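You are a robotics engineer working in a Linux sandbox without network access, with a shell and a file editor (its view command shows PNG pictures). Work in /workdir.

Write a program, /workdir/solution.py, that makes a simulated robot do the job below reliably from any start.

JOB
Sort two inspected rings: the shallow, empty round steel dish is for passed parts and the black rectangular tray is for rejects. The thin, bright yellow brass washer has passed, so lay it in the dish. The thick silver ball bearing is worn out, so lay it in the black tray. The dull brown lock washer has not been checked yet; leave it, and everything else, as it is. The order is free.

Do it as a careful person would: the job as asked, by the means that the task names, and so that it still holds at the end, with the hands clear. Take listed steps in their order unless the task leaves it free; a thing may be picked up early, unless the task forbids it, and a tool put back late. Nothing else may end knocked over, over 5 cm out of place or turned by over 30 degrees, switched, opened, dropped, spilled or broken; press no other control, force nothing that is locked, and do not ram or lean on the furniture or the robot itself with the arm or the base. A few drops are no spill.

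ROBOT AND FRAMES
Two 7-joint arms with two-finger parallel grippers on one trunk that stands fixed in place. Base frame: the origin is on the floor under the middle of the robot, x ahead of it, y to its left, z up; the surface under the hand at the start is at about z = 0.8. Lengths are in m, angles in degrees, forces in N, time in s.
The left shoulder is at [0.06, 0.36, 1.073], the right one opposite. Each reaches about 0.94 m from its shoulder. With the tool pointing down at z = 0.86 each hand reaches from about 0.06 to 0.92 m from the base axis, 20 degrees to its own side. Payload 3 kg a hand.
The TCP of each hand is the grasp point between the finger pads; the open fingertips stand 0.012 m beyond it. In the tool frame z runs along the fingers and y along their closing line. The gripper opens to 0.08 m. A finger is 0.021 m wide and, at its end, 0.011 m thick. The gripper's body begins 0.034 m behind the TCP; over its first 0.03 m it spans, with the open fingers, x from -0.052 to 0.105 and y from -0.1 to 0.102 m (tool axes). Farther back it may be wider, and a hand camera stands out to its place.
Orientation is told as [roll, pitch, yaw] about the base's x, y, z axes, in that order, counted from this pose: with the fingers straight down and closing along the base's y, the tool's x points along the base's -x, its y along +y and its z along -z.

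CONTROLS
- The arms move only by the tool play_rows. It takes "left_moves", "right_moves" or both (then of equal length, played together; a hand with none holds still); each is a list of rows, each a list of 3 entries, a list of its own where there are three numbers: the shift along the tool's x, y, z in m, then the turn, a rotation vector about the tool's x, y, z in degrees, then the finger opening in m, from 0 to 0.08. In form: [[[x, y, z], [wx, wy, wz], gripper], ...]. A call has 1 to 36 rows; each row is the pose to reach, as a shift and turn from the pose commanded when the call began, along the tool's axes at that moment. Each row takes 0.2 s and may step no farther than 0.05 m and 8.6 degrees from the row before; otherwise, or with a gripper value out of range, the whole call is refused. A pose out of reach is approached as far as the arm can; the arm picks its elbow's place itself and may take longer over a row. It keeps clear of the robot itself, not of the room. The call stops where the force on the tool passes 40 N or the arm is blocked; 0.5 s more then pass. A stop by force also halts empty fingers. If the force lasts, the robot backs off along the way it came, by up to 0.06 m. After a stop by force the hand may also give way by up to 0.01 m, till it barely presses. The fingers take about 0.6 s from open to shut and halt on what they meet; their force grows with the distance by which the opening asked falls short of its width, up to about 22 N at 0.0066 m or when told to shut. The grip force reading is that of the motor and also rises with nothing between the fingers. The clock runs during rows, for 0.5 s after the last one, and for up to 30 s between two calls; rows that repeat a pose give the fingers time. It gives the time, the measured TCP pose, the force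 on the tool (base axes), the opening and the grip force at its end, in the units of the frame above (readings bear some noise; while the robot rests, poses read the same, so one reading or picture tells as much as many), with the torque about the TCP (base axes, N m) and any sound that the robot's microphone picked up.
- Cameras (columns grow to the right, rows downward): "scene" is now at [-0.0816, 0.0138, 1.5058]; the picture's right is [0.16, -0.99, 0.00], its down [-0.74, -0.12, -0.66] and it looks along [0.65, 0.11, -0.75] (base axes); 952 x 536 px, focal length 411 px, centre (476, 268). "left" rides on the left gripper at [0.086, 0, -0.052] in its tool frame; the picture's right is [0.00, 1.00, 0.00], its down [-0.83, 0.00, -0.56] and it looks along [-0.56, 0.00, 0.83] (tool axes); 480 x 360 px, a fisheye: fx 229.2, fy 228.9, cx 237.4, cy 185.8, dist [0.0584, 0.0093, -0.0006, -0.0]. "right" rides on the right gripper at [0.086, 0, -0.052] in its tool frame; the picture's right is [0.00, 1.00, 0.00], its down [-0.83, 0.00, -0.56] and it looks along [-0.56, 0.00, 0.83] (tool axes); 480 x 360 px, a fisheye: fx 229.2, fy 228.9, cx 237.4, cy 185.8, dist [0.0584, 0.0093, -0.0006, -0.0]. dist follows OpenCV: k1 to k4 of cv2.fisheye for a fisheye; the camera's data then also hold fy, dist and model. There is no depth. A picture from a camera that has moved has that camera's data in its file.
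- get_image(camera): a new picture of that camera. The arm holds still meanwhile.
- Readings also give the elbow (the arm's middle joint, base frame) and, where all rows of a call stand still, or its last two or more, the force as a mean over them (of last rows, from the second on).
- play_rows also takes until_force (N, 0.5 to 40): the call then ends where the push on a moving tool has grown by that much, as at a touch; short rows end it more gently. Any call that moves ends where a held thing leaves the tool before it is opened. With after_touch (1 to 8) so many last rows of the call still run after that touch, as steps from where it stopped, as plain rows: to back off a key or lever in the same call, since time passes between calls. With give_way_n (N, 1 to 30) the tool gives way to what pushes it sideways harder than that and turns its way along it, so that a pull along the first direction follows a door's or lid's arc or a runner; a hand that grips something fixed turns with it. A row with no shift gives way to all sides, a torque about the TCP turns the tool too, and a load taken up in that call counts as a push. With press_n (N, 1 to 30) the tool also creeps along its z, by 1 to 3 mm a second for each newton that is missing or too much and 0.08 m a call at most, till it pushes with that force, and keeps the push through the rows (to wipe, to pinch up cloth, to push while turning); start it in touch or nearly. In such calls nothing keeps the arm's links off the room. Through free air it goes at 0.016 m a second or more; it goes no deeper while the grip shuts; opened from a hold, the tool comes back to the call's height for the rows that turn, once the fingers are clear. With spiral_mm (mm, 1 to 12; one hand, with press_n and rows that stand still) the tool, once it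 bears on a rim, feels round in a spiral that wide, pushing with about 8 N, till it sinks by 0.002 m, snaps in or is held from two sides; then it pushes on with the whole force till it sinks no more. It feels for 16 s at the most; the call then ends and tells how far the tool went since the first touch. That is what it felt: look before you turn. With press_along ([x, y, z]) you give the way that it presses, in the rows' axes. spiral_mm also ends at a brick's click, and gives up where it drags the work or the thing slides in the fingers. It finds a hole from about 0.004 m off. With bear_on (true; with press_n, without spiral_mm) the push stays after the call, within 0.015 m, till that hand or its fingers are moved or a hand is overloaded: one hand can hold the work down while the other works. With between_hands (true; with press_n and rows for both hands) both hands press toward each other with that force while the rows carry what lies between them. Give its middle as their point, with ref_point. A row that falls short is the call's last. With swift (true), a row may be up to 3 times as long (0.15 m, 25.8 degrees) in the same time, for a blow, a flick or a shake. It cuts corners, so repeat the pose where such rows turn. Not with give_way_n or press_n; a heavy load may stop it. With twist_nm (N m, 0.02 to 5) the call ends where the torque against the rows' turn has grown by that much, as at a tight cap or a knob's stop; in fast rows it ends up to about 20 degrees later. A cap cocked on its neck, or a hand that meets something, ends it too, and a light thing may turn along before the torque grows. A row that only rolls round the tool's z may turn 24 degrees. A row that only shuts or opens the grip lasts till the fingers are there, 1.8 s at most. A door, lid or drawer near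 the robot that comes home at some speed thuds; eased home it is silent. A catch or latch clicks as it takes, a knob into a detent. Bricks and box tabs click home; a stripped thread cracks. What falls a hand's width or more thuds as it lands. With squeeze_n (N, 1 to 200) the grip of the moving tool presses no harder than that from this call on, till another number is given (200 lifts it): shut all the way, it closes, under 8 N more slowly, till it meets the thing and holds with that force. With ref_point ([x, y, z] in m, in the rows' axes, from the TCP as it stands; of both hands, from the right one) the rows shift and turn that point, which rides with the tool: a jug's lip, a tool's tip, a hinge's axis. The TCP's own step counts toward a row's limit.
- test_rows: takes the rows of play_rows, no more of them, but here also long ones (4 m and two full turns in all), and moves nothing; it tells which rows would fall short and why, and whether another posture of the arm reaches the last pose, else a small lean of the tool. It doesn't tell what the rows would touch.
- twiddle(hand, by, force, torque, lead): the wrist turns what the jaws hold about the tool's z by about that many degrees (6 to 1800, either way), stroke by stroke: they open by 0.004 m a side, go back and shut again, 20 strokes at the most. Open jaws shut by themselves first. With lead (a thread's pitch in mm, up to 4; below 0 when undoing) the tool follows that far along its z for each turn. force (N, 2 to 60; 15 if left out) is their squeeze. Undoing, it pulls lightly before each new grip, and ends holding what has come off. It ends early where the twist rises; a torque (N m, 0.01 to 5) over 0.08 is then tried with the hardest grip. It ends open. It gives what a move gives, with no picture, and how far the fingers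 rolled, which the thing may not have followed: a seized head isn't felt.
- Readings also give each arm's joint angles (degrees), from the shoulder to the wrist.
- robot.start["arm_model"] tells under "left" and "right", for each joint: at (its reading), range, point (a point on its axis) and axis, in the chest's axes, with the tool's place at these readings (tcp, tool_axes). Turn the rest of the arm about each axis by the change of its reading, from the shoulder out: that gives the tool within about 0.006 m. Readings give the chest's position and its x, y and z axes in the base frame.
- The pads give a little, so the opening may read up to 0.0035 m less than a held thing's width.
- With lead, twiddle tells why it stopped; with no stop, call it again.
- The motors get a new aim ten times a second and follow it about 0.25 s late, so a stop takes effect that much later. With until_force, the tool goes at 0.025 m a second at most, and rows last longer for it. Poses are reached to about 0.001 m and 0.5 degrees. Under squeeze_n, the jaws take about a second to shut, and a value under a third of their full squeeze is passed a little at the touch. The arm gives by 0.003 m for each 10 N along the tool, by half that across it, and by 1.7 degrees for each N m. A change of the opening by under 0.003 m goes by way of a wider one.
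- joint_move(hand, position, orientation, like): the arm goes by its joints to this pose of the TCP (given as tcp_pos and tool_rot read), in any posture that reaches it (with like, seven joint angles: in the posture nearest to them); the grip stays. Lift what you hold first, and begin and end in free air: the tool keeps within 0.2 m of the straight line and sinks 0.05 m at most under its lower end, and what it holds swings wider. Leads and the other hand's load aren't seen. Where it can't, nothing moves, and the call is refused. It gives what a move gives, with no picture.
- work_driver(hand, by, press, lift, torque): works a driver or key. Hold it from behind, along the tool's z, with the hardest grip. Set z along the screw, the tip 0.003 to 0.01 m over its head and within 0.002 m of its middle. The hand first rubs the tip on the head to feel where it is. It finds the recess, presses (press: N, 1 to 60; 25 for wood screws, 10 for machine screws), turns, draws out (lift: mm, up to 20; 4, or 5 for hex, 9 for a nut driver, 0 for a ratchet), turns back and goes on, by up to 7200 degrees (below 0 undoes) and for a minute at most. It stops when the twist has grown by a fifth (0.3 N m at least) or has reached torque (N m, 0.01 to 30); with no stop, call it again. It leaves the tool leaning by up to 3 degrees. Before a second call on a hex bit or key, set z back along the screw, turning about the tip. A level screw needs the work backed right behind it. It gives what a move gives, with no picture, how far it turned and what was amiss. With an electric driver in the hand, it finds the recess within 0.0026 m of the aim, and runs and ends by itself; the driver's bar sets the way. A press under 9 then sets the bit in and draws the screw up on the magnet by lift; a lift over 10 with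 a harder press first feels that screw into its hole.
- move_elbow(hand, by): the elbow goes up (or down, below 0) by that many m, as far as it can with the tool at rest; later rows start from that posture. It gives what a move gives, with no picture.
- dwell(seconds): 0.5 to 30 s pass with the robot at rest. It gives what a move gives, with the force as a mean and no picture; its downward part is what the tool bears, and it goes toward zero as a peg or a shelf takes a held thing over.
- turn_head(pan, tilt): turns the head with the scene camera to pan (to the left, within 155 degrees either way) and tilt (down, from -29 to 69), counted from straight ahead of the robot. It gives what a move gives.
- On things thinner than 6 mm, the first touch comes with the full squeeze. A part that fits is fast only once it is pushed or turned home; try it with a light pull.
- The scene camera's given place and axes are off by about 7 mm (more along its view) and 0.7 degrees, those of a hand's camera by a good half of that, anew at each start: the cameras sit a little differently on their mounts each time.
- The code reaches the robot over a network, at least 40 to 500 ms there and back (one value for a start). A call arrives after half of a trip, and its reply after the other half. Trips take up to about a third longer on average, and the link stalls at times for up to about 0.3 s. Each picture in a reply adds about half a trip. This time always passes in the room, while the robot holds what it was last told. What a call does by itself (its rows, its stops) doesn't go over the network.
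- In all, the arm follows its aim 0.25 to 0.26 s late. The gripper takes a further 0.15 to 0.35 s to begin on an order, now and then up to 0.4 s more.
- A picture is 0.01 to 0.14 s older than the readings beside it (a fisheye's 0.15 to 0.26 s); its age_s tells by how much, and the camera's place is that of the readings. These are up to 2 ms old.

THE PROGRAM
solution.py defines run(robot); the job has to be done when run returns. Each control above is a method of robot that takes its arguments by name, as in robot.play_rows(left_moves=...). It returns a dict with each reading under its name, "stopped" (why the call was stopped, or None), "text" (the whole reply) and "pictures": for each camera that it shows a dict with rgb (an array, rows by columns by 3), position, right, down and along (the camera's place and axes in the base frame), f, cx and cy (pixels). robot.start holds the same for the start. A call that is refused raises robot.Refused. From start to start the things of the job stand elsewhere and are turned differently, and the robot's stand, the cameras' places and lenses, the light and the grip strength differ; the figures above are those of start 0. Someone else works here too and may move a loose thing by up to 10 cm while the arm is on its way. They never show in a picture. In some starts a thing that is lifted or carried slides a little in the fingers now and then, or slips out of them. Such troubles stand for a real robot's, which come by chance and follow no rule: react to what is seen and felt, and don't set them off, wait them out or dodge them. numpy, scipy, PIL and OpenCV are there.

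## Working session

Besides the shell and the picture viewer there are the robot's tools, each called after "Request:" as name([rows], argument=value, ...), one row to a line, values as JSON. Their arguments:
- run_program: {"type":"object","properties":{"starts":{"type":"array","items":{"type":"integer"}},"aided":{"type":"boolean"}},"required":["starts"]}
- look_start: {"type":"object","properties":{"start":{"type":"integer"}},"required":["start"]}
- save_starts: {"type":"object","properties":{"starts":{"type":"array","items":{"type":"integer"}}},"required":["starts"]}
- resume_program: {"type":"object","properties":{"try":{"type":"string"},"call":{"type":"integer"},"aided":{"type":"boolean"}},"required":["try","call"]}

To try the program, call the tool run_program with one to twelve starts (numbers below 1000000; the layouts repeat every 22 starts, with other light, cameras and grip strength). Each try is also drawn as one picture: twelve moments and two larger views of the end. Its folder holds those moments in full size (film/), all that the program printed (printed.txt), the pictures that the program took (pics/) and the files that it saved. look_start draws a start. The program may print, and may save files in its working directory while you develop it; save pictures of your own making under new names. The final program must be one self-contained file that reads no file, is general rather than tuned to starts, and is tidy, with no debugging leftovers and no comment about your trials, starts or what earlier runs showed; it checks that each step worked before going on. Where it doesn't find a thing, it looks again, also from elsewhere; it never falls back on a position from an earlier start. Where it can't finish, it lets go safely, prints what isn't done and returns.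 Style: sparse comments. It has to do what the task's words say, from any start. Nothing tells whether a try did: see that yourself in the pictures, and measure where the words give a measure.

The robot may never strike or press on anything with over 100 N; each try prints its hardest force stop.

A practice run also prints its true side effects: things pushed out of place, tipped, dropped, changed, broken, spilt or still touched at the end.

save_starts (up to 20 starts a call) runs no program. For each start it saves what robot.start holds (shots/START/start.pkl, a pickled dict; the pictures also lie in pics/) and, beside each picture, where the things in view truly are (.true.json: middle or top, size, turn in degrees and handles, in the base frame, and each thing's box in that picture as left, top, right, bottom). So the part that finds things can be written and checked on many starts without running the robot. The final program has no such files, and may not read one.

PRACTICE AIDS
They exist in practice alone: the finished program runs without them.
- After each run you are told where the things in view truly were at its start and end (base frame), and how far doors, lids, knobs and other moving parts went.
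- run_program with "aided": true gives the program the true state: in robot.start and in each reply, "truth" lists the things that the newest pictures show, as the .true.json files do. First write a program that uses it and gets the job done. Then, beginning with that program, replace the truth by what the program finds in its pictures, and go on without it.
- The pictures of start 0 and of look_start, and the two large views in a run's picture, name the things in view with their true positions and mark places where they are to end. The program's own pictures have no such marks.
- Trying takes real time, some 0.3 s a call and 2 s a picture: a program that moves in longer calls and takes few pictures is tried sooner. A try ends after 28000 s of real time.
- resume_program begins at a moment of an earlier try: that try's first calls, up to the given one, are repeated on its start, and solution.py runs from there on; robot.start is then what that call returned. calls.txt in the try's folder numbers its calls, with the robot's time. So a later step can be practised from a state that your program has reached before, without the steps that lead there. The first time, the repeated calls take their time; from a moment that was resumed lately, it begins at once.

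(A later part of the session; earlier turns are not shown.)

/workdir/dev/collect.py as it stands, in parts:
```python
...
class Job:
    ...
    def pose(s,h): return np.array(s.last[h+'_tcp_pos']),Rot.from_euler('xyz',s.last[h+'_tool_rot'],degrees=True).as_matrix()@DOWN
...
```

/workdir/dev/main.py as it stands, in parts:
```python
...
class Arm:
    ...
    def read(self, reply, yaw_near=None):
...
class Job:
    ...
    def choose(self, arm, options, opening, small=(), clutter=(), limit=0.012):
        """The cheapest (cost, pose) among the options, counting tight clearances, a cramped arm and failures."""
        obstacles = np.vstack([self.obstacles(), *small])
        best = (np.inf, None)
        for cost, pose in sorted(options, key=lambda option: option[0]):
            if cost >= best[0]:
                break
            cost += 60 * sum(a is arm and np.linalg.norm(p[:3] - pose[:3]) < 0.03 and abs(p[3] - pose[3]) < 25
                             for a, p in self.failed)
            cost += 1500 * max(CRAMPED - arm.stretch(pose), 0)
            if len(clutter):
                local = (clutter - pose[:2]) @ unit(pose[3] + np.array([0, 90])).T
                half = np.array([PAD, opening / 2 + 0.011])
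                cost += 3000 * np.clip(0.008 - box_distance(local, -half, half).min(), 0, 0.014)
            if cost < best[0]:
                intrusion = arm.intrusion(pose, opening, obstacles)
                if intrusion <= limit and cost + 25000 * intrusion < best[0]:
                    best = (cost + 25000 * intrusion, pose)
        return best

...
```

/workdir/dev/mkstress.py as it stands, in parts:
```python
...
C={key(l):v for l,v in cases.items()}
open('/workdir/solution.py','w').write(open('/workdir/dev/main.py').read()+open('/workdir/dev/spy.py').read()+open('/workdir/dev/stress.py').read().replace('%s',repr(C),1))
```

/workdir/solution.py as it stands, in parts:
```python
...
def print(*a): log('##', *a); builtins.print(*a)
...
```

```bash
cd /workdir; sed -n '150,420p' runs/029_start324/out.txt | grep -E "grasp|TRUE|Trying|stopped| w 0.0( |$)|@@|Not done|Done|sight" | cut -c1-170 | head -110; cat runs/029_start324/printed.txt | tail -20
```

```text
## Trying again: the fingers did not close on the brass washer.
   > grasp ('left', 94, array([  0.6077,   0.0478,   0.812 , -89.0404,   0.    ,  -0.    ])) 0.6s
   > grasp ('right', 164, array([ 0.6065,  0.0479,  0.812 , 82.2115,  0.    ,  0.    ])) 0.7s
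   > sight ('brass washer', array([0.6116, 0.0578]), array([0.6, 0.8])) 0.3s
   > grasp ('left', 147, array([  0.6118,   0.0498,   0.812 , -88.7042,   0.    ,  -0.    ])) 0.6s
   > grasp ('right', 228, array([ 0.6105,  0.0499,  0.812 , 82.1431,  0.    ,  0.    ])) 0.8s
   > sight ('brass washer', array([0.6116, 0.0574]), array([0.6, 0.4])) 0.2s
   > grasp ('right', 264, array([ 0.6102,  0.0497,  0.812 , 82.1461,  0.    ,  0.    ])) 0.8s
   > sight ('brass washer', array([0.6109, 0.057 ]), array([-0.1, -0. ])) 0.0s
  88 t260.2 right 36 uf [0.6094, 0.0495, 0.8157] [-0.3, -0.4, 82.5] w 0.0347 [-1.1, 0.4, 0.3] stopped in row 27 (right hand): the force on the tool changed by as much as 
## Trying again: the fingers did not close on the brass washer.
   > grasp ('left', 135, array([  0.6118,   0.0494,   0.812 , -88.7362,   0.    ,  -0.    ])) 0.7s
   > grasp ('right', 279, array([ 0.6105,  0.0495,  0.812 , 82.1167,  0.    ,  0.    ])) 0.8s
   > sight ('brass washer', array([0.6116, 0.0574]), array([0.6, 0.4])) 0.3s
   > grasp ('left', 135, array([  0.6118,   0.0494,   0.812 , -88.7362,   0.    ,  -0.    ])) 0.6s
   > grasp ('right', 279, array([ 0.6105,  0.0495,  0.812 , 82.1167,  0.    ,  0.    ])) 0.8s
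   > sight ('brass washer', array([0.6112, 0.0574]), array([0.2, 0.4])) 0.3s
   > grasp ('right', 325, array([ 0.6103,  0.0498,  0.812 , 82.1484,  0.    ,  0.    ])) 0.8s
   > sight ('brass washer', array([0.6108, 0.0573]), array([-0.2,  0.3])) 0.1s
  102 t302.3 right 36 uf [0.6099, 0.0492, 0.8159] [0.1, -0.1, 82.5] w 0.0343 [0.4, 0.0, 0.1] stopped in row 27 (right hand): the force on the tool changed by as much as w
  103 t306.7 right 4  [0.6099, 0.0494, 0.816] [0.0, 0.0, 82.5] w 0.0 [0.9, 0.4, 0.0] 
## Trying again: the fingers did not close on the brass washer.
   > grasp ('left', 135, array([  0.6114,   0.0494,   0.812 , -88.7537,   0.    ,  -0.    ])) 0.6s
   > grasp ('right', 320, array([ 0.6135,  0.0603,  0.8129, 52.1367,  3.0689,  3.9474])) 0.8s
   > sight ('brass washer', array([0.6116, 0.057 ]), array([0.6, 0. ])) 0.3s
   > grasp ('left', 124, array([  0.6118,   0.049 ,   0.812 , -88.7681,   0.    ,  -0.    ])) 0.4s
   > grasp ('right', 320, array([ 0.6139,  0.0599,  0.8129, 52.0903,  3.0721,  3.9449])) 0.6s
   > sight ('brass washer', array([0.6112, 0.0576]), array([0.2, 0.6])) 0.3s
   > grasp ('right', 364, array([ 0.6142,  0.0605,  0.8129, 52.1169,  3.0703,  3.9463])) 0.9s
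  111 t330.8 right 12 uf [0.6138, 0.0609, 0.8617] [0.0, -4.9, 52.4] w 0.0351 [-0.1, 0.2, -0.2] stopped in row 9 (right hand): the force on the tool changed by as much as 
## Trying again: something is in the hand's way.
   > grasp ('left', 141, array([  0.6114,   0.0496,   0.812 , -88.7377,   0.    ,  -0.    ])) 0.6s
   > grasp ('right', 342, array([ 0.6101,  0.0497,  0.812 , 82.1499,  0.    ,  0.    ])) 0.7s
   > sight ('brass washer', array([0.6116, 0.058 ]), array([0.6, 1. ])) 0.2s
   > grasp ('left', 152, array([  0.6118,   0.05  ,   0.812 , -88.6883,   0.    ,  -0.    ])) 0.6s
   > grasp ('right', 353, array([ 0.6105,  0.0501,  0.812 , 82.1563,  0.    ,  0.    ])) 0.8s
   > sight ('brass washer', array([0.612 , 0.0576]), array([1. , 0.6])) 0.3s
   > grasp ('right', 382, array([ 0.6104,  0.0495,  0.812 , 82.1278,  0.    ,  0.    ])) 0.9s
   > sight ('brass washer', array([0.6115, 0.0585]), array([0.5, 1.5])) 0.1s
  123 t365.4 right 36 uf [0.6103, 0.0494, 0.8156] [-0.1, -0.3, 81.8] w 0.0344 [0.0, -0.5, 0.5] stopped in row 27 (right hand): the force on the tool changed by as much as
  124 t369.2 right 4  [0.6103, 0.0496, 0.8156] [-0.2, -0.3, 81.8] w 0.0 [-0.3, -0.1, 0.7] 
## Trying again: the fingers did not close on the brass washer.
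   > grasp ('left', 142, array([  0.6122,   0.0496,   0.812 , -88.7027,   0.    ,  -0.    ])) 0.6s
   > grasp ('right', 382, array([ 0.6143,  0.0605,  0.8129, 52.1099,  3.0707,  3.946 ])) 0.8s
   > sight ('brass washer', array([0.6114, 0.057 ]), array([0.4, 0. ])) 0.3s
   > grasp ('left', 124, array([  0.6116,   0.049 ,   0.812 , -88.7769,   0.    ,  -0.    ])) 0.4s
   > grasp ('right', 380, array([ 0.6137,  0.0599,  0.8129, 52.1003,  3.0714,  3.9454])) 0.8s
   > sight ('brass washer', array([0.6114, 0.0576]), array([0.4, 0.6])) 0.3s
   > grasp ('right', 423, array([ 0.6142,  0.0602,  0.8129, 52.0952,  3.0718,  3.9452])) 1.0s
  132 t393.8 right 13 uf [0.6146, 0.0599, 0.8615] [-0.1, -4.7, 52.4] w 0.0355 [0.4, -1.0, 0.4] stopped in row 9 (right hand): the force on the tool changed by as much as 
## Trying again: something is in the hand's way.
   > grasp ('left', 141, array([  0.6116,   0.0496,   0.812 , -88.729 ,   0.    ,  -0.    ])) 0.5s
   > grasp ('right', 403, array([ 0.6103,  0.0497,  0.812 , 82.1399,  0.    ,  0.    ])) 0.7s
   > sight ('brass washer', array([0.612 , 0.0572]), array([1. , 0.2])) 0.2s
   > grasp ('left', 130, array([  0.6122,   0.0492,   0.812 , -88.7346,   0.    ,  -0.    ])) 0.4s
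   > grasp ('right', 395, array([ 0.6109,  0.0493,  0.812 , 82.0835,  0.    ,  0.    ])) 0.5s
   > sight ('brass washer', array([0.6116, 0.0572]), array([0.6, 0.2])) 0.3s
   > grasp ('right', 445, array([ 0.6107,  0.0496,  0.812 , 82.1155,  0.    ,  0.    ])) 1.0s
   > sight ('brass washer', array([0.6112, 0.0575]), array([0.2, 0.5])) 0.0s
  144 t427.1 right 36 uf [0.6107, 0.0489, 0.8161] [0.0, 0.0, 82.2] w 0.0357 [0.7, 0.1, -0.4] stopped in row 26 (right hand): the force on the tool changed by as much as w
  145 t431.1 right 4  [0.6107, 0.049, 0.8161] [0.0, 0.0, 82.2] w 0.0 [0.2, 0.2, -0.7] 
## Trying again: the fingers did not close on the brass washer.
   > grasp ('left', 130, array([  0.6118,   0.0492,   0.812 , -88.7522,   0.    ,  -0.    ])) 0.7s
   > grasp ('right', 441, array([ 0.6139,  0.0601,  0.8129, 52.1035,  3.0712,  3.9456])) 0.8s
   > sight ('brass washer', array([0.6116, 0.0578]), array([0.6, 0.8])) 0.3s
   > grasp ('left', 147, array([  0.6118,   0.0498,   0.812 , -88.7042,   0.    ,  -0.    ])) 0.6s
   > grasp ('right', 442, array([ 0.6139,  0.0607,  0.8129, 52.1431,  3.0685,  3.9477])) 0.8s
   > sight ('brass washer', array([0.6122, 0.0578]), array([1.2, 0.8])) 0.3s
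   > grasp ('left', 223, array([  0.6118,   0.0608,   0.8151, -88.6513,  -0.5178,  21.9939])) 0.8s
   > sight ('brass washer', array([0.6121, 0.0593]), array([1.1, 2.3])) 0.0s
  159 t480.6 left 36 uf [0.6122, 0.0604, 0.815] [0.1, 22.2, -88.8] w 0.0352 [0.2, 0.6, 1.1] stopped in row 34 (left hand): the force on the tool changed by as much as was
      TRUE brass washer [0.612, 0.057, 0.802] -> [0.613, 0.057, 0.877] tilt 2
      TRUE brass washer [0.613, 0.057, 0.877] -> [0.455, -0.007, 0.879] tilt 24
      TRUE brass washer [0.455, -0.007, 0.879] -> [0.454, -0.008, 0.812] tilt 24
  165 t502.1 left 36 uf [0.45, -0.0006, 0.8158] [-0.1, -0.1, -57.5] w 0.0173 [-0.2, -0.2, 0.1] stopped in row 24 (left hand): the force on the tool changed by as much as 
      TRUE brass washer [0.454, -0.008, 0.812] -> [0.454, -0.007, 0.805] tilt 24
      TRUE brass washer [0.454, -0.007, 0.806] -> [0.455, -0.008, 0.801] tilt 0
   > grasp ('left', 0, array([  0.45  ,  -0.0004,   0.812 , -57.7259,   0.    ,  -0.    ])) 0.1s
   > grasp ('right', 0, array([ 0.45  , -0.0004,  0.812 , 57.6783,  0.    ,  0.    ])) 0.1s
   > sight ('brass washer', array([ 0.4554, -0.008 ]), array([0.4, 0. ])) 0.3s
   > grasp ('left', 0, array([  0.4554,  -0.008 ,   0.812 , -57.9294,   0.    ,  -0.    ])) 0.1s
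   > grasp ('right', 0, array([ 0.4554, -0.008 ,  0.812 , 56.6776,  0.    ,  0.    ])) 0.1s
   > sight ('brass washer', array([ 0.455, -0.008]), array([0., 0.])) 0.3s
   > grasp ('right', 25, array([ 0.4552, -0.0077,  0.812 , 71.7178,  0.    ,  0.    ])) 0.1s
   > sight ('brass washer', array([ 0.4546, -0.0067]), array([-0.4,  1.3])) 0.1s
  180 t549.8 right 36 uf [0.4544, -0.0081, 0.8121] [0.1, 0.1, 71.9] w 0.0348 [-0.2, -0.4, -0.7] stopped in row 33 (right hand): the force on the tool changed by as much a
      TRUE brass washer [0.454, -0.008, 0.801] -> [0.455, -0.008, 0.879] tilt 0
      TRUE brass washer [0.455, -0.008, 0.879] -> [0.845, -0.129, 0.88] tilt 10
      TRUE brass washer [0.845, -0.129, 0.881] -> [0.856, -0.126, 0.88] tilt 15
      TRUE brass washer [0.856, -0.126, 0.88] -> [0.856, -0.126, 0.822] tilt 15
  188 t573.7 right 36 uf [0.8527, -0.1267, 0.8278] [-3.8, -14.5, 31.7] w 0.0176 [-0.7, 0.0, 1.0] stopped in row 16 (right hand): the force on the tool changed by as much 
      TRUE brass washer [0.856, -0.126, 0.822] -> [0.856, -0.126, 0.817] tilt 15
      TRUE brass washer [0.856, -0.126, 0.818] -> [0.856, -0.126, 0.814] tilt 3
   > sight ('brass washer', array([ 0.8619, -0.1226]), array([5.9, 3.4])) 0.3s
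   > grasp ('left', None) 0.1s
   > grasp ('right', 134, array([  0.8857,  -0.1267,   0.8192, 195.7831,  23.0952,   6.5279])) 0.1s
case ('by_tray2', 'in_dish_wall')
Trying again: the fingers did not close on the brass washer.
Trying again: the fingers did not close on the brass washer.
Trying again: the fingers did not close on the brass washer.
Trying again: something is in the hand's way.
Trying again: the fingers did not close on the brass washer.
Trying again: something is in the hand's way.
Trying again: the fingers did not close on the brass washer.
Not done: the ball bearing is not in the black tray.
```

```bash
cd /workdir; grep -n "real job" runs/029_start327/out.txt; awk '/real job/{f=1} f' runs/029_start327/out.txt | grep -E "TRUE|Trying|stopped|@@|Not done|Done|sight|Tipp" | cut -c1-170 | head -70; cat runs/029_start327/printed.txt | tail
```

```text
316:@@ ---------------- real job ('in_tray_wall', 'by_tray2')
@@ ---------------- real job ('in_tray_wall', 'by_tray2')
   > sight ('brass washer', array([0.609 , 0.0794]), array([3. , 1.4])) 0.3s
   > sight ('brass washer', array([0.6084, 0.0764]), array([ 2.4, -1.6])) 0.3s
   > sight ('brass washer', array([0.6058, 0.0784]), array([-0.2,  0.4])) 0.0s
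  157 t461.4 right 36 uf [0.6058, 0.0786, 0.8268] [0.0, 0.1, 53.5] w 0.0347 [-1.0, 0.9, 1.1] stopped in row 10 (right hand): the force on the tool changed by as much as w
## Trying again: the fingertips did not come down beside the ring.
   > sight ('brass washer', array([0.606 , 0.0764]), array([ 0. , -0.6])) 0.3s
   > sight ('brass washer', array([0.6064, 0.0764]), array([ 0.4, -0.6])) 0.3s
   > sight ('brass washer', array([0.6066, 0.0767]), array([ 0.6, -0.3])) 0.1s
  169 t499.3 right 36 uf [0.6059, 0.0768, 0.8161] [0.2, 0.1, 83.8] w 0.035 [0.4, 0.0, 0.2] stopped in row 35 (right hand): the force on the tool changed by as much as was
      TRUE brass washer [0.606, 0.077, 0.805] -> [0.606, 0.076, 0.878] tilt 0
  173 t512.2 right 22  [0.6124, -0.2285, 0.8888] [0.1, -0.1, 31.9] w 0.0002 [0.0, -0.8, -0.2] stopped in row 18 (right hand): the held thing left the tool; the commanded 
      TRUE brass washer [0.606, 0.076, 0.878] -> [0.612, -0.148, 0.801] tilt 0
## Trying again: the brass washer slipped out of the fingers.
   > sight ('brass washer', array([ 0.6124, -0.1489]), array([ 0.4, -0.9])) 0.3s
   > sight ('brass washer', array([ 0.6128, -0.1489]), array([ 0.8, -0.9])) 0.3s
   > sight ('brass washer', array([ 0.6123, -0.1479]), array([0.3, 0.1])) 0.1s
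  185 t543.8 right 36 uf [0.6132, -0.1483, 0.8122] [0.2, 0.1, 5.9] w 0.0357 [0.7, 0.0, 0.1] stopped in row 32 (right hand): the force on the tool changed by as much as wa
      TRUE brass washer [0.611, -0.149, 0.801] -> [0.611, -0.148, 0.879] tilt 1
      TRUE brass washer [0.611, -0.148, 0.879] -> [0.612, -0.278, 0.879] tilt 2
      TRUE brass washer [0.613, -0.277, 0.88] -> [0.613, -0.276, 0.817] tilt 1
  193 t569.5 right 36 uf [0.6143, -0.2752, 0.8161] [0.1, -0.2, 23.7] w 0.0173 [0.7, 0.6, 0.2] stopped in row 33 (right hand): the force on the tool changed by as much as 
      TRUE brass washer [0.613, -0.276, 0.817] -> [0.612, -0.276, 0.805] tilt 1
   > sight ('brass washer', array([ 0.6128, -0.2764]), array([ 0.8, -0.4])) 0.3s
   > sight ('ball bearing', None, None) 0.3s
   > sight ('ball bearing', None, None) 0.3s
   > sight ('ball bearing', None, None) 0.3s
   > sight ('ball bearing', None, None) 0.3s
   > sight ('ball bearing', None, None) 0.3s
   > sight ('ball bearing', None, None) 0.3s
   > sight ('ball bearing', None, None) 0.3s
   > sight ('ball bearing', None, None) 0.2s
   > sight ('ball bearing', None, None) 0.3s
   > sight ('ball bearing', None, None) 0.3s
   > sight ('ball bearing', None, None) 0.3s
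   > sight ('ball bearing', None, None) 0.3s
   > sight ('ball bearing', None, None) 0.3s
   > sight ('ball bearing', None, None) 0.2s
   > sight ('ball bearing', None, None) 0.2s
   > sight ('ball bearing', None, None) 0.3s
   > sight ('ball bearing', None, None) 0.3s
   > sight ('ball bearing', None, None) 0.3s
   > sight ('ball bearing', None, None) 0.3s
   > sight ('ball bearing', None, None) 0.3s
   > sight ('ball bearing', None, None) 0.3s
   > sight ('ball bearing', None, None) 0.3s
   > sight ('ball bearing', None, None) 0.3s
   > sight ('ball bearing', None, None) 0.3s
   > sight ('ball bearing', None, None) 0.3s
   > sight ('ball bearing', None, None) 0.3s
   > sight ('ball bearing', None, None) 0.2s
   > sight ('ball bearing', None, None) 0.3s
   > sight ('ball bearing', None, None) 0.3s
   > sight ('ball bearing', None, None) 0.3s
   > sight ('ball bearing', None, None) 0.2s
   > sight ('ball bearing', None, None) 0.2s
## Not done: the ball bearing is not in the black tray.
case ('in_tray_wall', 'by_tray2')
Trying again: the fingertips did not come down beside the ring.
Trying again: the brass washer slipped out of the fingers.
Not done: the ball bearing is not in the black tray.
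```

```bash
cd /workdir; cp dev/main.py dev/main_v6.py
python - <<'E'
p='dev/main.py'
s=open(p).read()
old='''            cost += 60 * sum(a is arm and np.linalg.norm(p[:3] - pose[:3]) < 0.03 and abs(p[3] - pose[3]) < 25
                             for a, p in self.failed)'''
new='''            cost += 100 * sum(a is arm and np.linalg.norm(p[:3] - pose[:3]) < 0.03 and abs(p[3] - pose[3]) < 25
                              for a, p in self.failed)'''
assert s.count(old)==1
open(p,'w').write(s.replace(old,new))
E
awk 'length>120' dev/main.py; cp dev/main.py solution.py; python -c "import solution; print('ok')"; md5sum solution.py dev/main.py; grep -nE "open\(|pickle|truth|imwrite|start [0-9]" solution.py
```

```text
ok
1a68d2f92ad652adf888070594334d14  solution.py
1a68d2f92ad652adf888070594334d14  dev/main.py
```

Request:
run_program(starts=[440,441,442,443,444,445,446,447,448,449,450])

```text
start 440: the program ran to its end; ended at 231 s after 82 calls; force stops 0; side effects: none; picture: runs/030_start440/film.png
truly, at the start (base frame, m): brass washer middle [0.251, -0.158, 0.801], turned 70.0 degrees; soak dish top [0.537, -0.14, 0.804], turned 168.0 degrees; worn ball bearing middle [0.728, 0.052, 0.804], turned -20.0 degrees; drain tray top [0.59, 0.267, 0.804], turned -90.0 degrees; left carton flap middle [0.808, -0.337, 1.017], turned to -0.0 degrees (shut 0.0, open 190.0); right carton flap middle [0.769, -0.487, 1.017], turned to -0.0 degrees (shut 0.0, open 190.0); cardboard scrap middle [0.568, -0.335, 0.802]; drain tray middle [0.59, 0.267, 0.825], turned -90.0 degrees; long flange bolt middle [0.541, 0.336, 0.808], turned -66.0 degrees; long flange bolt middle [0.559, 0.206, 0.808], turned -9.0 degrees; long flange bolt middle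 [0.478, 0.216, 0.808], turned 6.0 degrees; long flange bolt middle [0.643, 0.278, 0.808], turned 41.0 degrees; front sprocket middle [0.635, 0.224, 0.807], turned -88.0 degrees; parts carton middle [0.789, -0.412, 0.907], turned 166.0 degrees; clean steel dish middle [0.537, -0.14, 0.818], turned 168.0 degrees; rusty nut middle [0.719, 0.218, 0.81], turned -88.0 degrees
truly, at the end (base frame, m): brass washer middle [0.533, -0.14, 0.805], turned 72.0 degrees; soak dish top [0.537, -0.14, 0.804], turned 168.0 degrees; worn ball bearing middle [0.558, 0.268, 0.808], turned -141.0 degrees; drain tray top [0.59, 0.267, 0.804], turned -90.0 degrees; shop rag middle [0.358, 0.608, 0.801]; bronze bush middle [0.39, 0.85, 0.837], slid to 0.0 (shut 0.0, open 0.012); sprocket hub middle [0.39, 0.85, 0.82], turned -90.0 degrees
truly, parts that move: left carton flap turns from 0 (shut) to 190 (open) degrees: -0 at the start, -0 to -0 on the way, -0 at the end; right carton flap turns from 0 (shut) to 190 (open) degrees: -0 at the start, -0 to -0 on the way, -0 at the end; worn ball bearing inner race turns from 0 (shut) to 360 (open) degrees: 0 at the start, 0 to 0 on the way, 0 at the end; bronze bush slides from 0 (shut) to 12 (open) mm: 0 at the start, 0 to 0 on the way, 0 at the end
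Trying again: the brass washer is no longer seen under the hand.
Done: the brass washer lies in the steel dish and the ball bearing in the black tray.

start 441: the program ran to its end; ended at 289 s after 112 calls; force stops 0; side effects: none; picture: runs/030_start441/film.png
truly, at the start (base frame, m): brass washer middle [0.552, -0.056, 0.801], turned 26.0 degrees; soak dish top [0.831, -0.107, 0.804], turned 162.0 degrees; worn ball bearing middle [0.465, -0.085, 0.804], turned 163.0 degrees; drain tray top [0.74, 0.267, 0.804], turned -90.0 degrees; cardboard scrap middle [0.718, -0.335, 0.802]; long flange bolt middle [0.628, 0.216, 0.808], turned 6.0 degrees; long flange bolt middle [0.709, 0.206, 0.808], turned -9.0 degrees; drain tray middle [0.74, 0.267, 0.825], turned -90.0 degrees; long flange bolt middle [0.691, 0.336, 0.808], turned -66.0 degrees; front sprocket middle [0.785, 0.224, 0.807], turned -88.0 degrees; long flange bolt middle [0.793, 0.278, 0.808], turned 41.0 degrees; left carton flap middle [0.958, -0.337, 1.017], turned to -0.0 degrees (shut 0.0, open 190.0); lock washer middle [0.75, 0.05, 0.801], turned -90.0 degrees; right carton flap middle [0.92, -0.486, 1.017], turned to -0.0 degrees (shut 0.0, open 190.0); rusty nut middle [0.869, 0.218, 0.81], turned -88.0 degrees; worn ball bearing inner race middle [0.465, -0.085, 0.804], turned to 0.0 degrees (shut 0.0, open 360.0)
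truly, at the end (base frame, m): brass washer middle [0.835, -0.11, 0.805], turned 30.0 degrees; soak dish top [0.831, -0.107, 0.804], turned 162.0 degrees; worn ball bearing middle [0.683, 0.278, 0.808], turned 175.0 degrees; drain tray top [0.74, 0.267, 0.804], turned -90.0 degrees; shop rag middle [0.508, 0.608, 0.801]; bronze bush middle [0.54, 0.85, 0.837], slid to 0.0 (shut 0.0, open 0.012); sprocket hub middle [0.54, 0.85, 0.82], turned -90.0 degrees
truly, parts that move: left carton flap turns from 0 (shut) to 190 (open) degrees: -0 at the start, -0 to -0 on the way, -0 at the end; right carton flap turns from 0 (shut) to 190 (open) degrees: -0 at the start, -0 to -0 on the way, -0 at the end; worn ball bearing inner race turns from 0 (shut) to 360 (open) degrees: 0 at the start, 0 to 2.9 on the way, 2.9 at the end; bronze bush slides from 0 (shut) to 12 (open) mm: 0 at the start, 0 to 0 on the way, 0 at the end
Trying again: the brass washer slipped out of the fingers.
Trying again: the ball bearing slipped out of the fingers.
Trying again: the ball bearing slipped out of the fingers.
Trying again: the ball bearing slipped out of the fingers.
Trying again: the ball bearing slipped out of the fingers.
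Done: the brass washer lies in the steel dish and the ball bearing in the black tray.

start 442: the program ran to its end; ended at 187 s after 73 calls; force stops 0; side effects: none; picture: runs/030_start442/film.png
truly, at the start (base frame, m): brass washer middle [0.703, -0.044, 0.801], turned 87.0 degrees; soak dish top [0.832, -0.086, 0.804], turned 101.0 degrees; worn ball bearing middle [0.622, -0.058, 0.804], turned 132.0 degrees; drain tray top [0.69, 0.217, 0.804], turned -90.0 degrees; long flange bolt middle [0.578, 0.166, 0.808], turned 6.0 degrees; long flange bolt middle [0.659, 0.156, 0.808], turned -9.0 degrees; long flange bolt middle [0.641, 0.286, 0.808], turned -66.0 degrees; drain tray middle [0.69, 0.217, 0.825], turned -90.0 degrees; front sprocket middle [0.735, 0.174, 0.807], turned -88.0 degrees; long flange bolt middle [0.743, 0.228, 0.808], turned 41.0 degrees; lock washer middle [0.7, 0.0, 0.801], turned -90.0 degrees; worn ball bearing inner race middle [0.622, -0.058, 0.804], turned to 0.0 degrees (shut 0.0, open 360.0); rusty nut middle [0.819, 0.168, 0.81], turned -88.0 degrees; foil seal middle [0.772, 0.41, 0.801]; cardboard scrap middle [0.668, -0.385, 0.802]; left carton flap middle [0.908, -0.387, 1.017], turned to -0.0 degrees (shut 0.0, open 190.0)
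truly, at the end (base frame, m): brass washer middle [0.833, -0.083, 0.805], turned 80.0 degrees; soak dish top [0.832, -0.086, 0.804], turned 101.0 degrees; worn ball bearing middle [0.582, 0.231, 0.808], turned 107.0 degrees; drain tray top [0.69, 0.218, 0.804], turned -90.0 degrees; shop rag middle [0.458, 0.558, 0.801]; bronze bush middle [0.49, 0.8, 0.837], slid to 0.0 (shut 0.0, open 0.012); sprocket hub middle [0.49, 0.8, 0.82], turned -90.0 degrees
truly, parts that move: worn ball bearing inner race turns from 0 (shut) to 360 (open) degrees: 0 at the start, 0 to 0 on the way, 0 at the end; left carton flap turns from 0 (shut) to 190 (open) degrees: -0 at the start, -0 to -0 on the way, -0 at the end; bronze bush slides from 0 (shut) to 12 (open) mm: 0 at the start, 0 to 0 on the way, 0 at the end
Done: the brass washer lies in the steel dish and the ball bearing in the black tray.

start 443: the program ran to its end; ended at 306 s after 117 calls; force stops 0; side effects: none; picture: runs/030_start443/film.png
truly, at the start (base frame, m): brass washer middle [0.751, -0.041, 0.801], turned 46.0 degrees; soak dish top [0.884, -0.085, 0.804], turned -24.0 degrees; worn ball bearing middle [0.582, -0.168, 0.804], turned -49.0 degrees; drain tray top [0.74, 0.267, 0.804], turned -90.0 degrees; worn ball bearing inner race middle [0.582, -0.168, 0.804], turned to 0.0 degrees (shut 0.0, open 360.0); long flange bolt middle [0.628, 0.216, 0.808], turned 6.0 degrees; cardboard scrap middle [0.718, -0.335, 0.802]; long flange bolt middle [0.691, 0.336, 0.808], turned -66.0 degrees; long flange bolt middle [0.709, 0.206, 0.808], turned -9.0 degrees; drain tray middle [0.74, 0.267, 0.825], turned -90.0 degrees; front sprocket middle [0.785, 0.224, 0.807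], turned -88.0 degrees; long flange bolt middle [0.793, 0.278, 0.808], turned 41.0 degrees; left carton flap middle [0.958, -0.337, 1.017], turned to -0.0 degrees (shut 0.0, open 190.0); lock washer middle [0.75, 0.05, 0.801], turned -90.0 degrees; right carton flap middle [0.919, -0.487, 1.017], turned to -0.0 degrees (shut 0.0, open 190.0); rusty nut middle [0.869, 0.218, 0.81], turned -88.0 degrees
truly, at the end (base frame, m): soak dish top [0.884, -0.085, 0.804], turned -24.0 degrees; worn ball bearing middle [0.706, 0.261, 0.808], turned -58.0 degrees; drain tray top [0.74, 0.267, 0.804], turned -90.0 degrees; shop rag middle [0.508, 0.608, 0.801]; bronze bush middle [0.54, 0.85, 0.837], slid to 0.0 (shut 0.0, open 0.012); sprocket hub middle [0.54, 0.85, 0.82], turned -90.0 degrees
truly, parts that move: worn ball bearing inner race turns from 0 (shut) to 360 (open) degrees: 0 at the start, 0 to 1 on the way, 1 at the end; left carton flap turns from 0 (shut) to 190 (open) degrees: -0 at the start, -0 to -0 on the way, -0 at the end; right carton flap turns from 0 (shut) to 190 (open) degrees: -0 at the start, -0 to -0 on the way, -0 at the end; bronze bush slides from 0 (shut) to 12 (open) mm: 0 at the start, 0 to 0 on the way, 0 at the end
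Trying again: the brass washer slipped out of the fingers.
Trying again: the ball bearing is no longer seen under the hand.
Trying again: the ball bearing slipped out of the fingers.
Done: the brass washer lies in the steel dish and the ball bearing in the black tray.

start 444: the program ran to its end; ended at 201 s after 73 calls; force stops 0; side effects: none; picture: runs/030_start444/film.png
truly, at the start (base frame, m): brass washer middle [0.503, -0.138, 0.801], turned -54.0 degrees; soak dish top [0.668, -0.205, 0.804], turned 44.0 degrees; worn ball bearing middle [0.516, -0.064, 0.804], turned 171.0 degrees; drain tray top [0.74, 0.217, 0.804], turned -90.0 degrees; long flange bolt middle [0.628, 0.166, 0.808], turned 6.0 degrees; long flange bolt middle [0.709, 0.156, 0.808], turned -9.0 degrees; clean steel dish middle [0.668, -0.205, 0.818], turned 44.0 degrees; drain tray middle [0.74, 0.217, 0.825], turned -90.0 degrees; cardboard scrap middle [0.718, -0.385, 0.802]; long flange bolt middle [0.691, 0.286, 0.808], turned -66.0 degrees; worn ball bearing inner race middle [0.516, -0.064, 0.804], turned to 0.0 degrees (shut 0.0, open 360.0); front sprocket middle [0.785, 0.174, 0.807], turned -88.0 degrees; lock washer middle [0.75, 0.0, 0.801], turned -90.0 degrees; long flange bolt middle [0.793, 0.228, 0.808], turned 41.0 degrees; left carton flap middle [0.958, -0.387, 1.017], turned to -0.0 degrees (shut 0.0, open 190.0); rusty nut middle [0.869, 0.168, 0.81], turned -88.0 degrees
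truly, at the end (base frame, m): brass washer middle [0.665, -0.204, 0.805], turned -78.0 degrees; soak dish top [0.668, -0.205, 0.804], turned 44.0 degrees; worn ball bearing middle [0.691, 0.21, 0.808], turned 140.0 degrees; drain tray top [0.74, 0.217, 0.804], turned -90.0 degrees; shop rag middle [0.508, 0.558, 0.801]; bronze bush middle [0.54, 0.8, 0.837], slid to 0.0 (shut 0.0, open 0.012); sprocket hub middle [0.54, 0.8, 0.82], turned -90.0 degrees
truly, parts that move: worn ball bearing inner race turns from 0 (shut) to 360 (open) degrees: 0 at the start, 0 to 0 on the way, 0 at the end; left carton flap turns from 0 (shut) to 190 (open) degrees: -0 at the start, -0 to -0 on the way, -0 at the end; right carton flap turns from 0 (shut) to 190 (open) degrees: -0 at the start, -0 to -0 on the way, -0 at the end; bronze bush slides from 0 (shut) to 12 (open) mm: 0 at the start, 0 to 0 on the way, 0 at the end
Done: the brass washer lies in the steel dish and the ball bearing in the black tray.

start 445: the program ran to its end; ended at 222 s after 82 calls; force stops 0; side effects: none; picture: runs/030_start445/film.png
truly, at the start (base frame, m): brass washer middle [0.592, -0.335, 0.801], turned 62.0 degrees; soak dish top [0.777, -0.171, 0.804], turned 110.0 degrees; worn ball bearing middle [0.615, -0.227, 0.804], turned 28.0 degrees; drain tray top [0.618, 0.131, 0.804], turned 84.0 degrees; long flange bolt middle [0.564, 0.126, 0.808], turned -145.0 degrees; drain tray middle [0.618, 0.131, 0.825], turned 84.0 degrees; front sprocket middle [0.577, 0.179, 0.807], turned 86.0 degrees; long flange bolt middle [0.659, 0.057, 0.808], turned 108.0 degrees; rusty nut middle [0.494, 0.194, 0.81], turned 86.0 degrees; long flange bolt middle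 [0.655, 0.189, 0.808], turned 165.0 degrees; worn ball bearing inner race middle [0.615, -0.227, 0.804], turned to 0.0 degrees (shut 0.0, open 360.0); long flange bolt middle [0.734, 0.17, 0.808], turned 180.0 degrees; cardboard scrap middle [0.668, -0.435, 0.802]; lock washer middle [0.7, -0.05, 0.801], turned -90.0 degrees; clean steel dish middle [0.777, -0.171, 0.818], turned 110.0 degrees; foil seal middle [0.772, 0.359, 0.801]
truly, at the end (base frame, m): brass washer middle [0.778, -0.171, 0.805], turned 76.0 degrees; soak dish top [0.777, -0.171, 0.804], turned 110.0 degrees; worn ball bearing middle [0.632, 0.128, 0.808], turned -21.0 degrees; drain tray top [0.618, 0.131, 0.804], turned 84.0 degrees; shop rag middle [0.458, 0.508, 0.801]; bronze bush middle [0.49, 0.75, 0.837], slid to 0.0 (shut 0.0, open 0.012); sprocket hub middle [0.49, 0.75, 0.82], turned -90.0 degrees
truly, parts that move: worn ball bearing inner race turns from 0 (shut) to 360 (open) degrees: 0 at the start, 0 to 0 on the way, 0 at the end; left carton flap turns from 0 (shut) to 190 (open) degrees: -0 at the start, -0 to -0 on the way, -0 at the end; bronze bush slides from 0 (shut) to 12 (open) mm: 0 at the start, 0 to 0 on the way, 0 at the end; right carton flap turns from 0 (shut) to 190 (open) degrees: -0 at the start, -0 to -0 on the way, -0 at the end
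Trying again: the brass washer is no longer seen under the hand.
Done: the brass washer lies in the steel dish and the ball bearing in the black tray.

start 446: the program ran to its end; ended at 185 s after 71 calls; force stops 0; side effects: none; picture: runs/030_start446/film.png
truly, at the start (base frame, m): brass washer middle [0.382, -0.142, 0.801], turned -125.0 degrees; soak dish top [0.788, -0.101, 0.804], turned -24.0 degrees; worn ball bearing middle [0.483, -0.096, 0.804], turned 137.0 degrees; drain tray top [0.69, 0.267, 0.804], turned -90.0 degrees; cardboard scrap middle [0.668, -0.335, 0.802]; long flange bolt middle [0.578, 0.216, 0.808], turned 6.0 degrees; worn ball bearing inner race middle [0.483, -0.096, 0.804], turned to 0.0 degrees (shut 0.0, open 360.0); long flange bolt middle [0.659, 0.206, 0.808], turned -9.0 degrees; long flange bolt middle [0.641, 0.336, 0.808], turned -66.0 degrees; drain tray middle [0.69, 0.267, 0.825], turned -90.0 degrees; left carton flap middle [0.908, -0.337, 1.017], turned to -0.0 degrees (shut 0.0, open 190.0); front sprocket middle [0.735, 0.224, 0.807], turned -88.0 degrees; right carton flap middle [0.869, -0.487, 1.017], turned to -0.0 degrees (shut 0.0, open 190.0); lock washer middle [0.7, 0.05, 0.801], turned -90.0 degrees; long flange bolt middle [0.743, 0.278, 0.808], turned 41.0 degrees; clean steel dish middle [0.788, -0.101, 0.818], turned -24.0 degrees
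truly, at the end (base frame, m): brass washer middle [0.787, -0.101, 0.805], turned -132.0 degrees; soak dish top [0.788, -0.101, 0.804], turned -24.0 degrees; worn ball bearing middle [0.716, 0.299, 0.808], turned 24.0 degrees; drain tray top [0.69, 0.267, 0.804], turned -90.0 degrees; shop rag middle [0.458, 0.608, 0.801]; bronze bush middle [0.49, 0.85, 0.837], slid to 0.0 (shut 0.0, open 0.012); sprocket hub middle [0.49, 0.85, 0.82], turned -90.0 degrees
truly, parts that move: worn ball bearing inner race turns from 0 (shut) to 360 (open) degrees: 0 at the start, 0 to 0 on the way, 0 at the end; left carton flap turns from 0 (shut) to 190 (open) degrees: -0 at the start, -0 to -0 on the way, -0 at the end; right carton flap turns from 0 (shut) to 190 (open) degrees: -0 at the start, -0 to -0 on the way, -0 at the end; bronze bush slides from 0 (shut) to 12 (open) mm: 0 at the start, 0 to 0 on the way, 0 at the end
Trying again: the ball bearing slipped out of the fingers.
Done: the brass washer lies in the steel dish and the ball bearing in the black tray.

start 447: the program ran to its end; ended at 207 s after 81 calls; force stops 0; side effects: none; picture: runs/030_start447/film.png
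truly, at the start (base frame, m): brass washer middle [0.38, -0.025, 0.801], turned 21.0 degrees; soak dish top [0.761, -0.15, 0.804], turned 139.0 degrees; worn ball bearing middle [0.734, 0.005, 0.804], turned 114.0 degrees; drain tray top [0.64, 0.217, 0.804], turned -90.0 degrees; cardboard scrap middle [0.618, -0.385, 0.802]; left carton flap middle [0.858, -0.387, 1.017], turned to -0.0 degrees (shut 0.0, open 190.0); long flange bolt middle [0.528, 0.166, 0.808], turned 6.0 degrees; clean steel dish middle [0.761, -0.15, 0.818], turned 139.0 degrees; long flange bolt middle [0.591, 0.286, 0.808], turned -66.0 degrees; drain tray middle [0.64, 0.217, 0.825], turned -90.0 degrees; long flange bolt middle [0.609, 0.156, 0.808], turned -9.0 degrees; lock washer middle [0.65, 0.0, 0.801], turned -90.0 degrees; long flange bolt middle [0.693, 0.228, 0.808], turned 41.0 degrees; front sprocket middle [0.685, 0.174, 0.807], turned -88.0 degrees; right carton flap middle [0.82, -0.536, 1.017], turned to -0.0 degrees (shut 0.0, open 190.0); parts carton middle [0.839, -0.462, 0.907], turned 166.0 degrees
truly, at the end (base frame, m): brass washer middle [0.757, -0.145, 0.805], turned 19.0 degrees; soak dish top [0.761, -0.15, 0.804], turned 139.0 degrees; worn ball bearing middle [0.605, 0.205, 0.808], turned 72.0 degrees; drain tray top [0.64, 0.218, 0.804], turned -90.0 degrees; shop rag middle [0.408, 0.558, 0.801]; bronze bush middle [0.44, 0.8, 0.837], slid to 0.0 (shut 0.0, open 0.012); sprocket hub middle [0.44, 0.8, 0.82], turned -90.0 degrees
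truly, parts that move: left carton flap turns from 0 (shut) to 190 (open) degrees: -0 at the start, -0 to -0 on the way, -0 at the end; right carton flap turns from 0 (shut) to 190 (open) degrees: -0 at the start, -0 to -0 on the way, -0 at the end; worn ball bearing inner race turns from 0 (shut) to 360 (open) degrees: 0 at the start, 0 to 0 on the way, 0 at the end; bronze bush slides from 0 (shut) to 12 (open) mm: 0 at the start, 0 to 0 on the way, 0 at the end
Trying again: the brass washer is no longer seen under the hand.
Done: the brass washer lies in the steel dish and the ball bearing in the black tray.

start 448: the program ran to its end; ended at 293 s after 105 calls; force stops 0; side effects: none; picture: runs/030_start448/film.png
truly, at the start (base frame, m): brass washer middle [0.674, -0.194, 0.801], turned 63.0 degrees; soak dish top [0.837, -0.119, 0.804], turned -46.0 degrees; worn ball bearing middle [0.52, -0.176, 0.804], turned 48.0 degrees; drain tray top [0.655, 0.212, 0.804], turned 83.0 degrees; worn ball bearing inner race middle [0.52, -0.176, 0.804], turned to 0.0 degrees (shut 0.0, open 360.0); long flange bolt middle [0.601, 0.208, 0.808], turned -146.0 degrees; drain tray middle [0.655, 0.212, 0.825], turned 83.0 degrees; front sprocket middle [0.615, 0.26, 0.807], turned 85.0 degrees; rusty nut middle [0.532, 0.276, 0.81], turned 85.0 degrees; long flange bolt middle [0.695, 0.138, 0.808], turned 107.0 degrees; long flange bolt middle [0.693, 0.27, 0.808], turned 164.0 degrees; long flange bolt middle [0.772, 0.25, 0.808], turned 179.0 degrees; lock washer middle [0.7, 0.0, 0.801], turned -90.0 degrees; cardboard scrap middle [0.668, -0.385, 0.802]; foil seal middle [0.772, 0.409, 0.801]; hose clip piece middle [0.828, 0.422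, 0.801], turned -100.0 degrees
truly, at the end (base frame, m): brass washer middle [0.837, -0.114, 0.805], turned 44.0 degrees; soak dish top [0.834, -0.115, 0.804], turned -46.0 degrees; worn ball bearing middle [0.619, 0.157, 0.808], turned 144.0 degrees; drain tray top [0.655, 0.212, 0.804], turned 83.0 degrees; shop rag middle [0.458, 0.558, 0.801]; bronze bush middle [0.49, 0.8, 0.837], slid to 0.0 (shut 0.0, open 0.012); sprocket hub middle [0.49, 0.8, 0.82], turned -90.0 degrees
truly, parts that move: worn ball bearing inner race turns from 0 (shut) to 360 (open) degrees: 0 at the start, 0 to 0 on the way, 0 at the end; left carton flap turns from 0 (shut) to 190 (open) degrees: -0 at the start, -0 to -0 on the way, -0 at the end; bronze bush slides from 0 (shut) to 12 (open) mm: 0 at the start, 0 to 0 on the way, 0 at the end; right carton flap turns from 0 (shut) to 190 (open) degrees: -0 at the start, -0 to -0 on the way, -0 at the end
Trying again: the brass washer is no longer seen under the hand.
Trying again: the brass washer is no longer seen under the hand.
Trying again: the brass washer slipped out of the fingers.
Done: the brass washer lies in the steel dish and the ball bearing in the black tray.

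start 449: the program ran to its end; ended at 216 s after 89 calls; force stops 0; side effects: none; picture: runs/030_start449/film.png
truly, at the start (base frame, m): brass washer middle [0.435, -0.089, 0.801], turned 174.0 degrees; soak dish top [0.864, -0.118, 0.804], turned -135.0 degrees; worn ball bearing middle [0.646, -0.102, 0.804], turned -86.0 degrees; drain tray top [0.74, 0.217, 0.804], turned -90.0 degrees; worn ball bearing inner race middle [0.646, -0.102, 0.804], turned to 0.0 degrees (shut 0.0, open 360.0); long flange bolt middle [0.628, 0.166, 0.808], turned 6.0 degrees; cardboard scrap middle [0.718, -0.385, 0.802]; long flange bolt middle [0.691, 0.286, 0.808], turned -66.0 degrees; long flange bolt middle [0.709, 0.156, 0.808], turned -9.0 degrees; drain tray middle [0.74, 0.217, 0.825], turned -90.0 degrees; front sprocket middle [0.785, 0.174, 0.807], turned -88.0 degrees; long flange bolt middle [0.793, 0.228, 0.808], turned 41.0 degrees; lock washer middle [0.75, 0.0, 0.801], turned -90.0 degrees; clean steel dish middle [0.864, -0.118, 0.818], turned -135.0 degrees; left carton flap middle [0.958, -0.387, 1.017], turned to -0.0 degrees (shut 0.0, open 190.0); rusty nut middle [0.869, 0.168, 0.81], turned -88.0 degrees
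truly, at the end (base frame, m): soak dish top [0.864, -0.118, 0.804], turned -135.0 degrees; worn ball bearing middle [0.695, 0.214, 0.808], turned -91.0 degrees; drain tray top [0.74, 0.217, 0.804], turned -90.0 degrees; shop rag middle [0.508, 0.558, 0.801]; bronze bush middle [0.54, 0.8, 0.837], slid to 0.0 (shut 0.0, open 0.012); sprocket hub middle [0.54, 0.8, 0.82], turned -90.0 degrees
truly, parts that move: worn ball bearing inner race turns from 0 (shut) to 360 (open) degrees: 0 at the start, 0 to 0 on the way, -0 at the end; left carton flap turns from 0 (shut) to 190 (open) degrees: -0 at the start, -0 to -0 on the way, -0 at the end; bronze bush slides from 0 (shut) to 12 (open) mm: 0 at the start, 0 to 0 on the way, 0 at the end
Trying again: the brass washer slipped out of the fingers.
Trying again: the brass washer slipped out of the fingers.
Done: the brass washer lies in the steel dish and the ball bearing in the black tray.

start 450: the program ran to its end; ended at 194 s after 74 calls; force stops 0; side effects: none; picture: runs/030_start450/film.png
truly, at the start (base frame, m): brass washer middle [0.454, -0.078, 0.801], turned 30.0 degrees; soak dish top [0.765, -0.183, 0.804], turned -148.0 degrees; worn ball bearing middle [0.591, -0.063, 0.804], turned 159.0 degrees; drain tray top [0.74, 0.167, 0.804], turned -90.0 degrees; long flange bolt middle [0.628, 0.116, 0.808], turned 6.0 degrees; long flange bolt middle [0.691, 0.236, 0.808], turned -66.0 degrees; long flange bolt middle [0.709, 0.106, 0.808], turned -9.0 degrees; drain tray middle [0.74, 0.167, 0.825], turned -90.0 degrees; front sprocket middle [0.785, 0.124, 0.807], turned -88.0 degrees; long flange bolt middle [0.793, 0.178, 0.808], turned 41.0 degrees; worn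 ball bearing inner race middle [0.591, -0.063, 0.804], turned to 0.0 degrees (shut 0.0, open 360.0); lock washer middle [0.75, -0.05, 0.801], turned -90.0 degrees; rusty nut middle [0.869, 0.118, 0.81], turned -88.0 degrees; cardboard scrap middle [0.718, -0.435, 0.802]; clean steel dish middle [0.765, -0.183, 0.818], turned -148.0 degrees; foil seal middle [0.822, 0.359, 0.801]
truly, at the end (base frame, m): brass washer middle [0.765, -0.182, 0.805], turned -18.0 degrees; soak dish top [0.765, -0.183, 0.804], turned -148.0 degrees; worn ball bearing middle [0.632, 0.193, 0.808], turned 84.0 degrees; drain tray top [0.74, 0.167, 0.804], turned -90.0 degrees; shop rag middle [0.508, 0.508, 0.801]; bronze bush middle [0.54, 0.75, 0.837], slid to 0.0 (shut 0.0, open 0.012); sprocket hub middle [0.54, 0.75, 0.82], turned -90.0 degrees
truly, parts that move: worn ball bearing inner race turns from 0 (shut) to 360 (open) degrees: 0 at the start, 0 to 0 on the way, 0 at the end; bronze bush slides from 0 (shut) to 12 (open) mm: 0 at the start, 0 to 0 on the way, 0 at the end; left carton flap turns from 0 (shut) to 190 (open) degrees: -0 at the start, -0 to -0 on the way, -0 at the end
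Done: the brass washer lies in the steel dish and the ball bearing in the black tray.
```

```bash
cd /workdir; cat dev/endview.py | head -40; python dev/endview.py runs/030_start443,0.884,-0.085 runs/030_start449,0.864,-0.118 runs/030_start448,0.834,-0.115
```

```text
import sys, glob, json, cv2, numpy as np
sys.path.insert(0,'/workdir/dev')
import main as M
def load(p):
    c=json.load(open(p[:-4]+'.json')); c['rgb']=cv2.imread(p)[...,::-1]; return c
def crop(d, xy, half=0.1):
    ps=sorted(p for p in glob.glob(d+'/pics/*.png') if 'scene' not in p)
    out=[]
    for p in ps[-6:]:
        try: v=M.View(load(p))
        except Exception as e: print(p,e); continue
        g=M.grid(M.around(xy,half),0.0005)
        im,_=v.sample(g,0.805)
        im=np.clip(im,0,255).astype(np.uint8)[::-1,::-1,::-1]; im=cv2.resize(np.ascontiguousarray(im),(260,260),interpolation=cv2.INTER_AREA)
        cv2.putText(im,d[-3:]+' '+p.split('/')[-1],(5,20),0,0.6,(0,0,255),2)
        out.append(im)
    return out
if __name__=='__main__':
    rows=[]
    for a in sys.argv[1:]:
        d,x,y=a.split(',')
        rows.append(np.hstack(crop(d,(float(x),float(y)))[-4:]))
    cv2.imwrite('/tmp/end.png',np.vstack(rows))
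```

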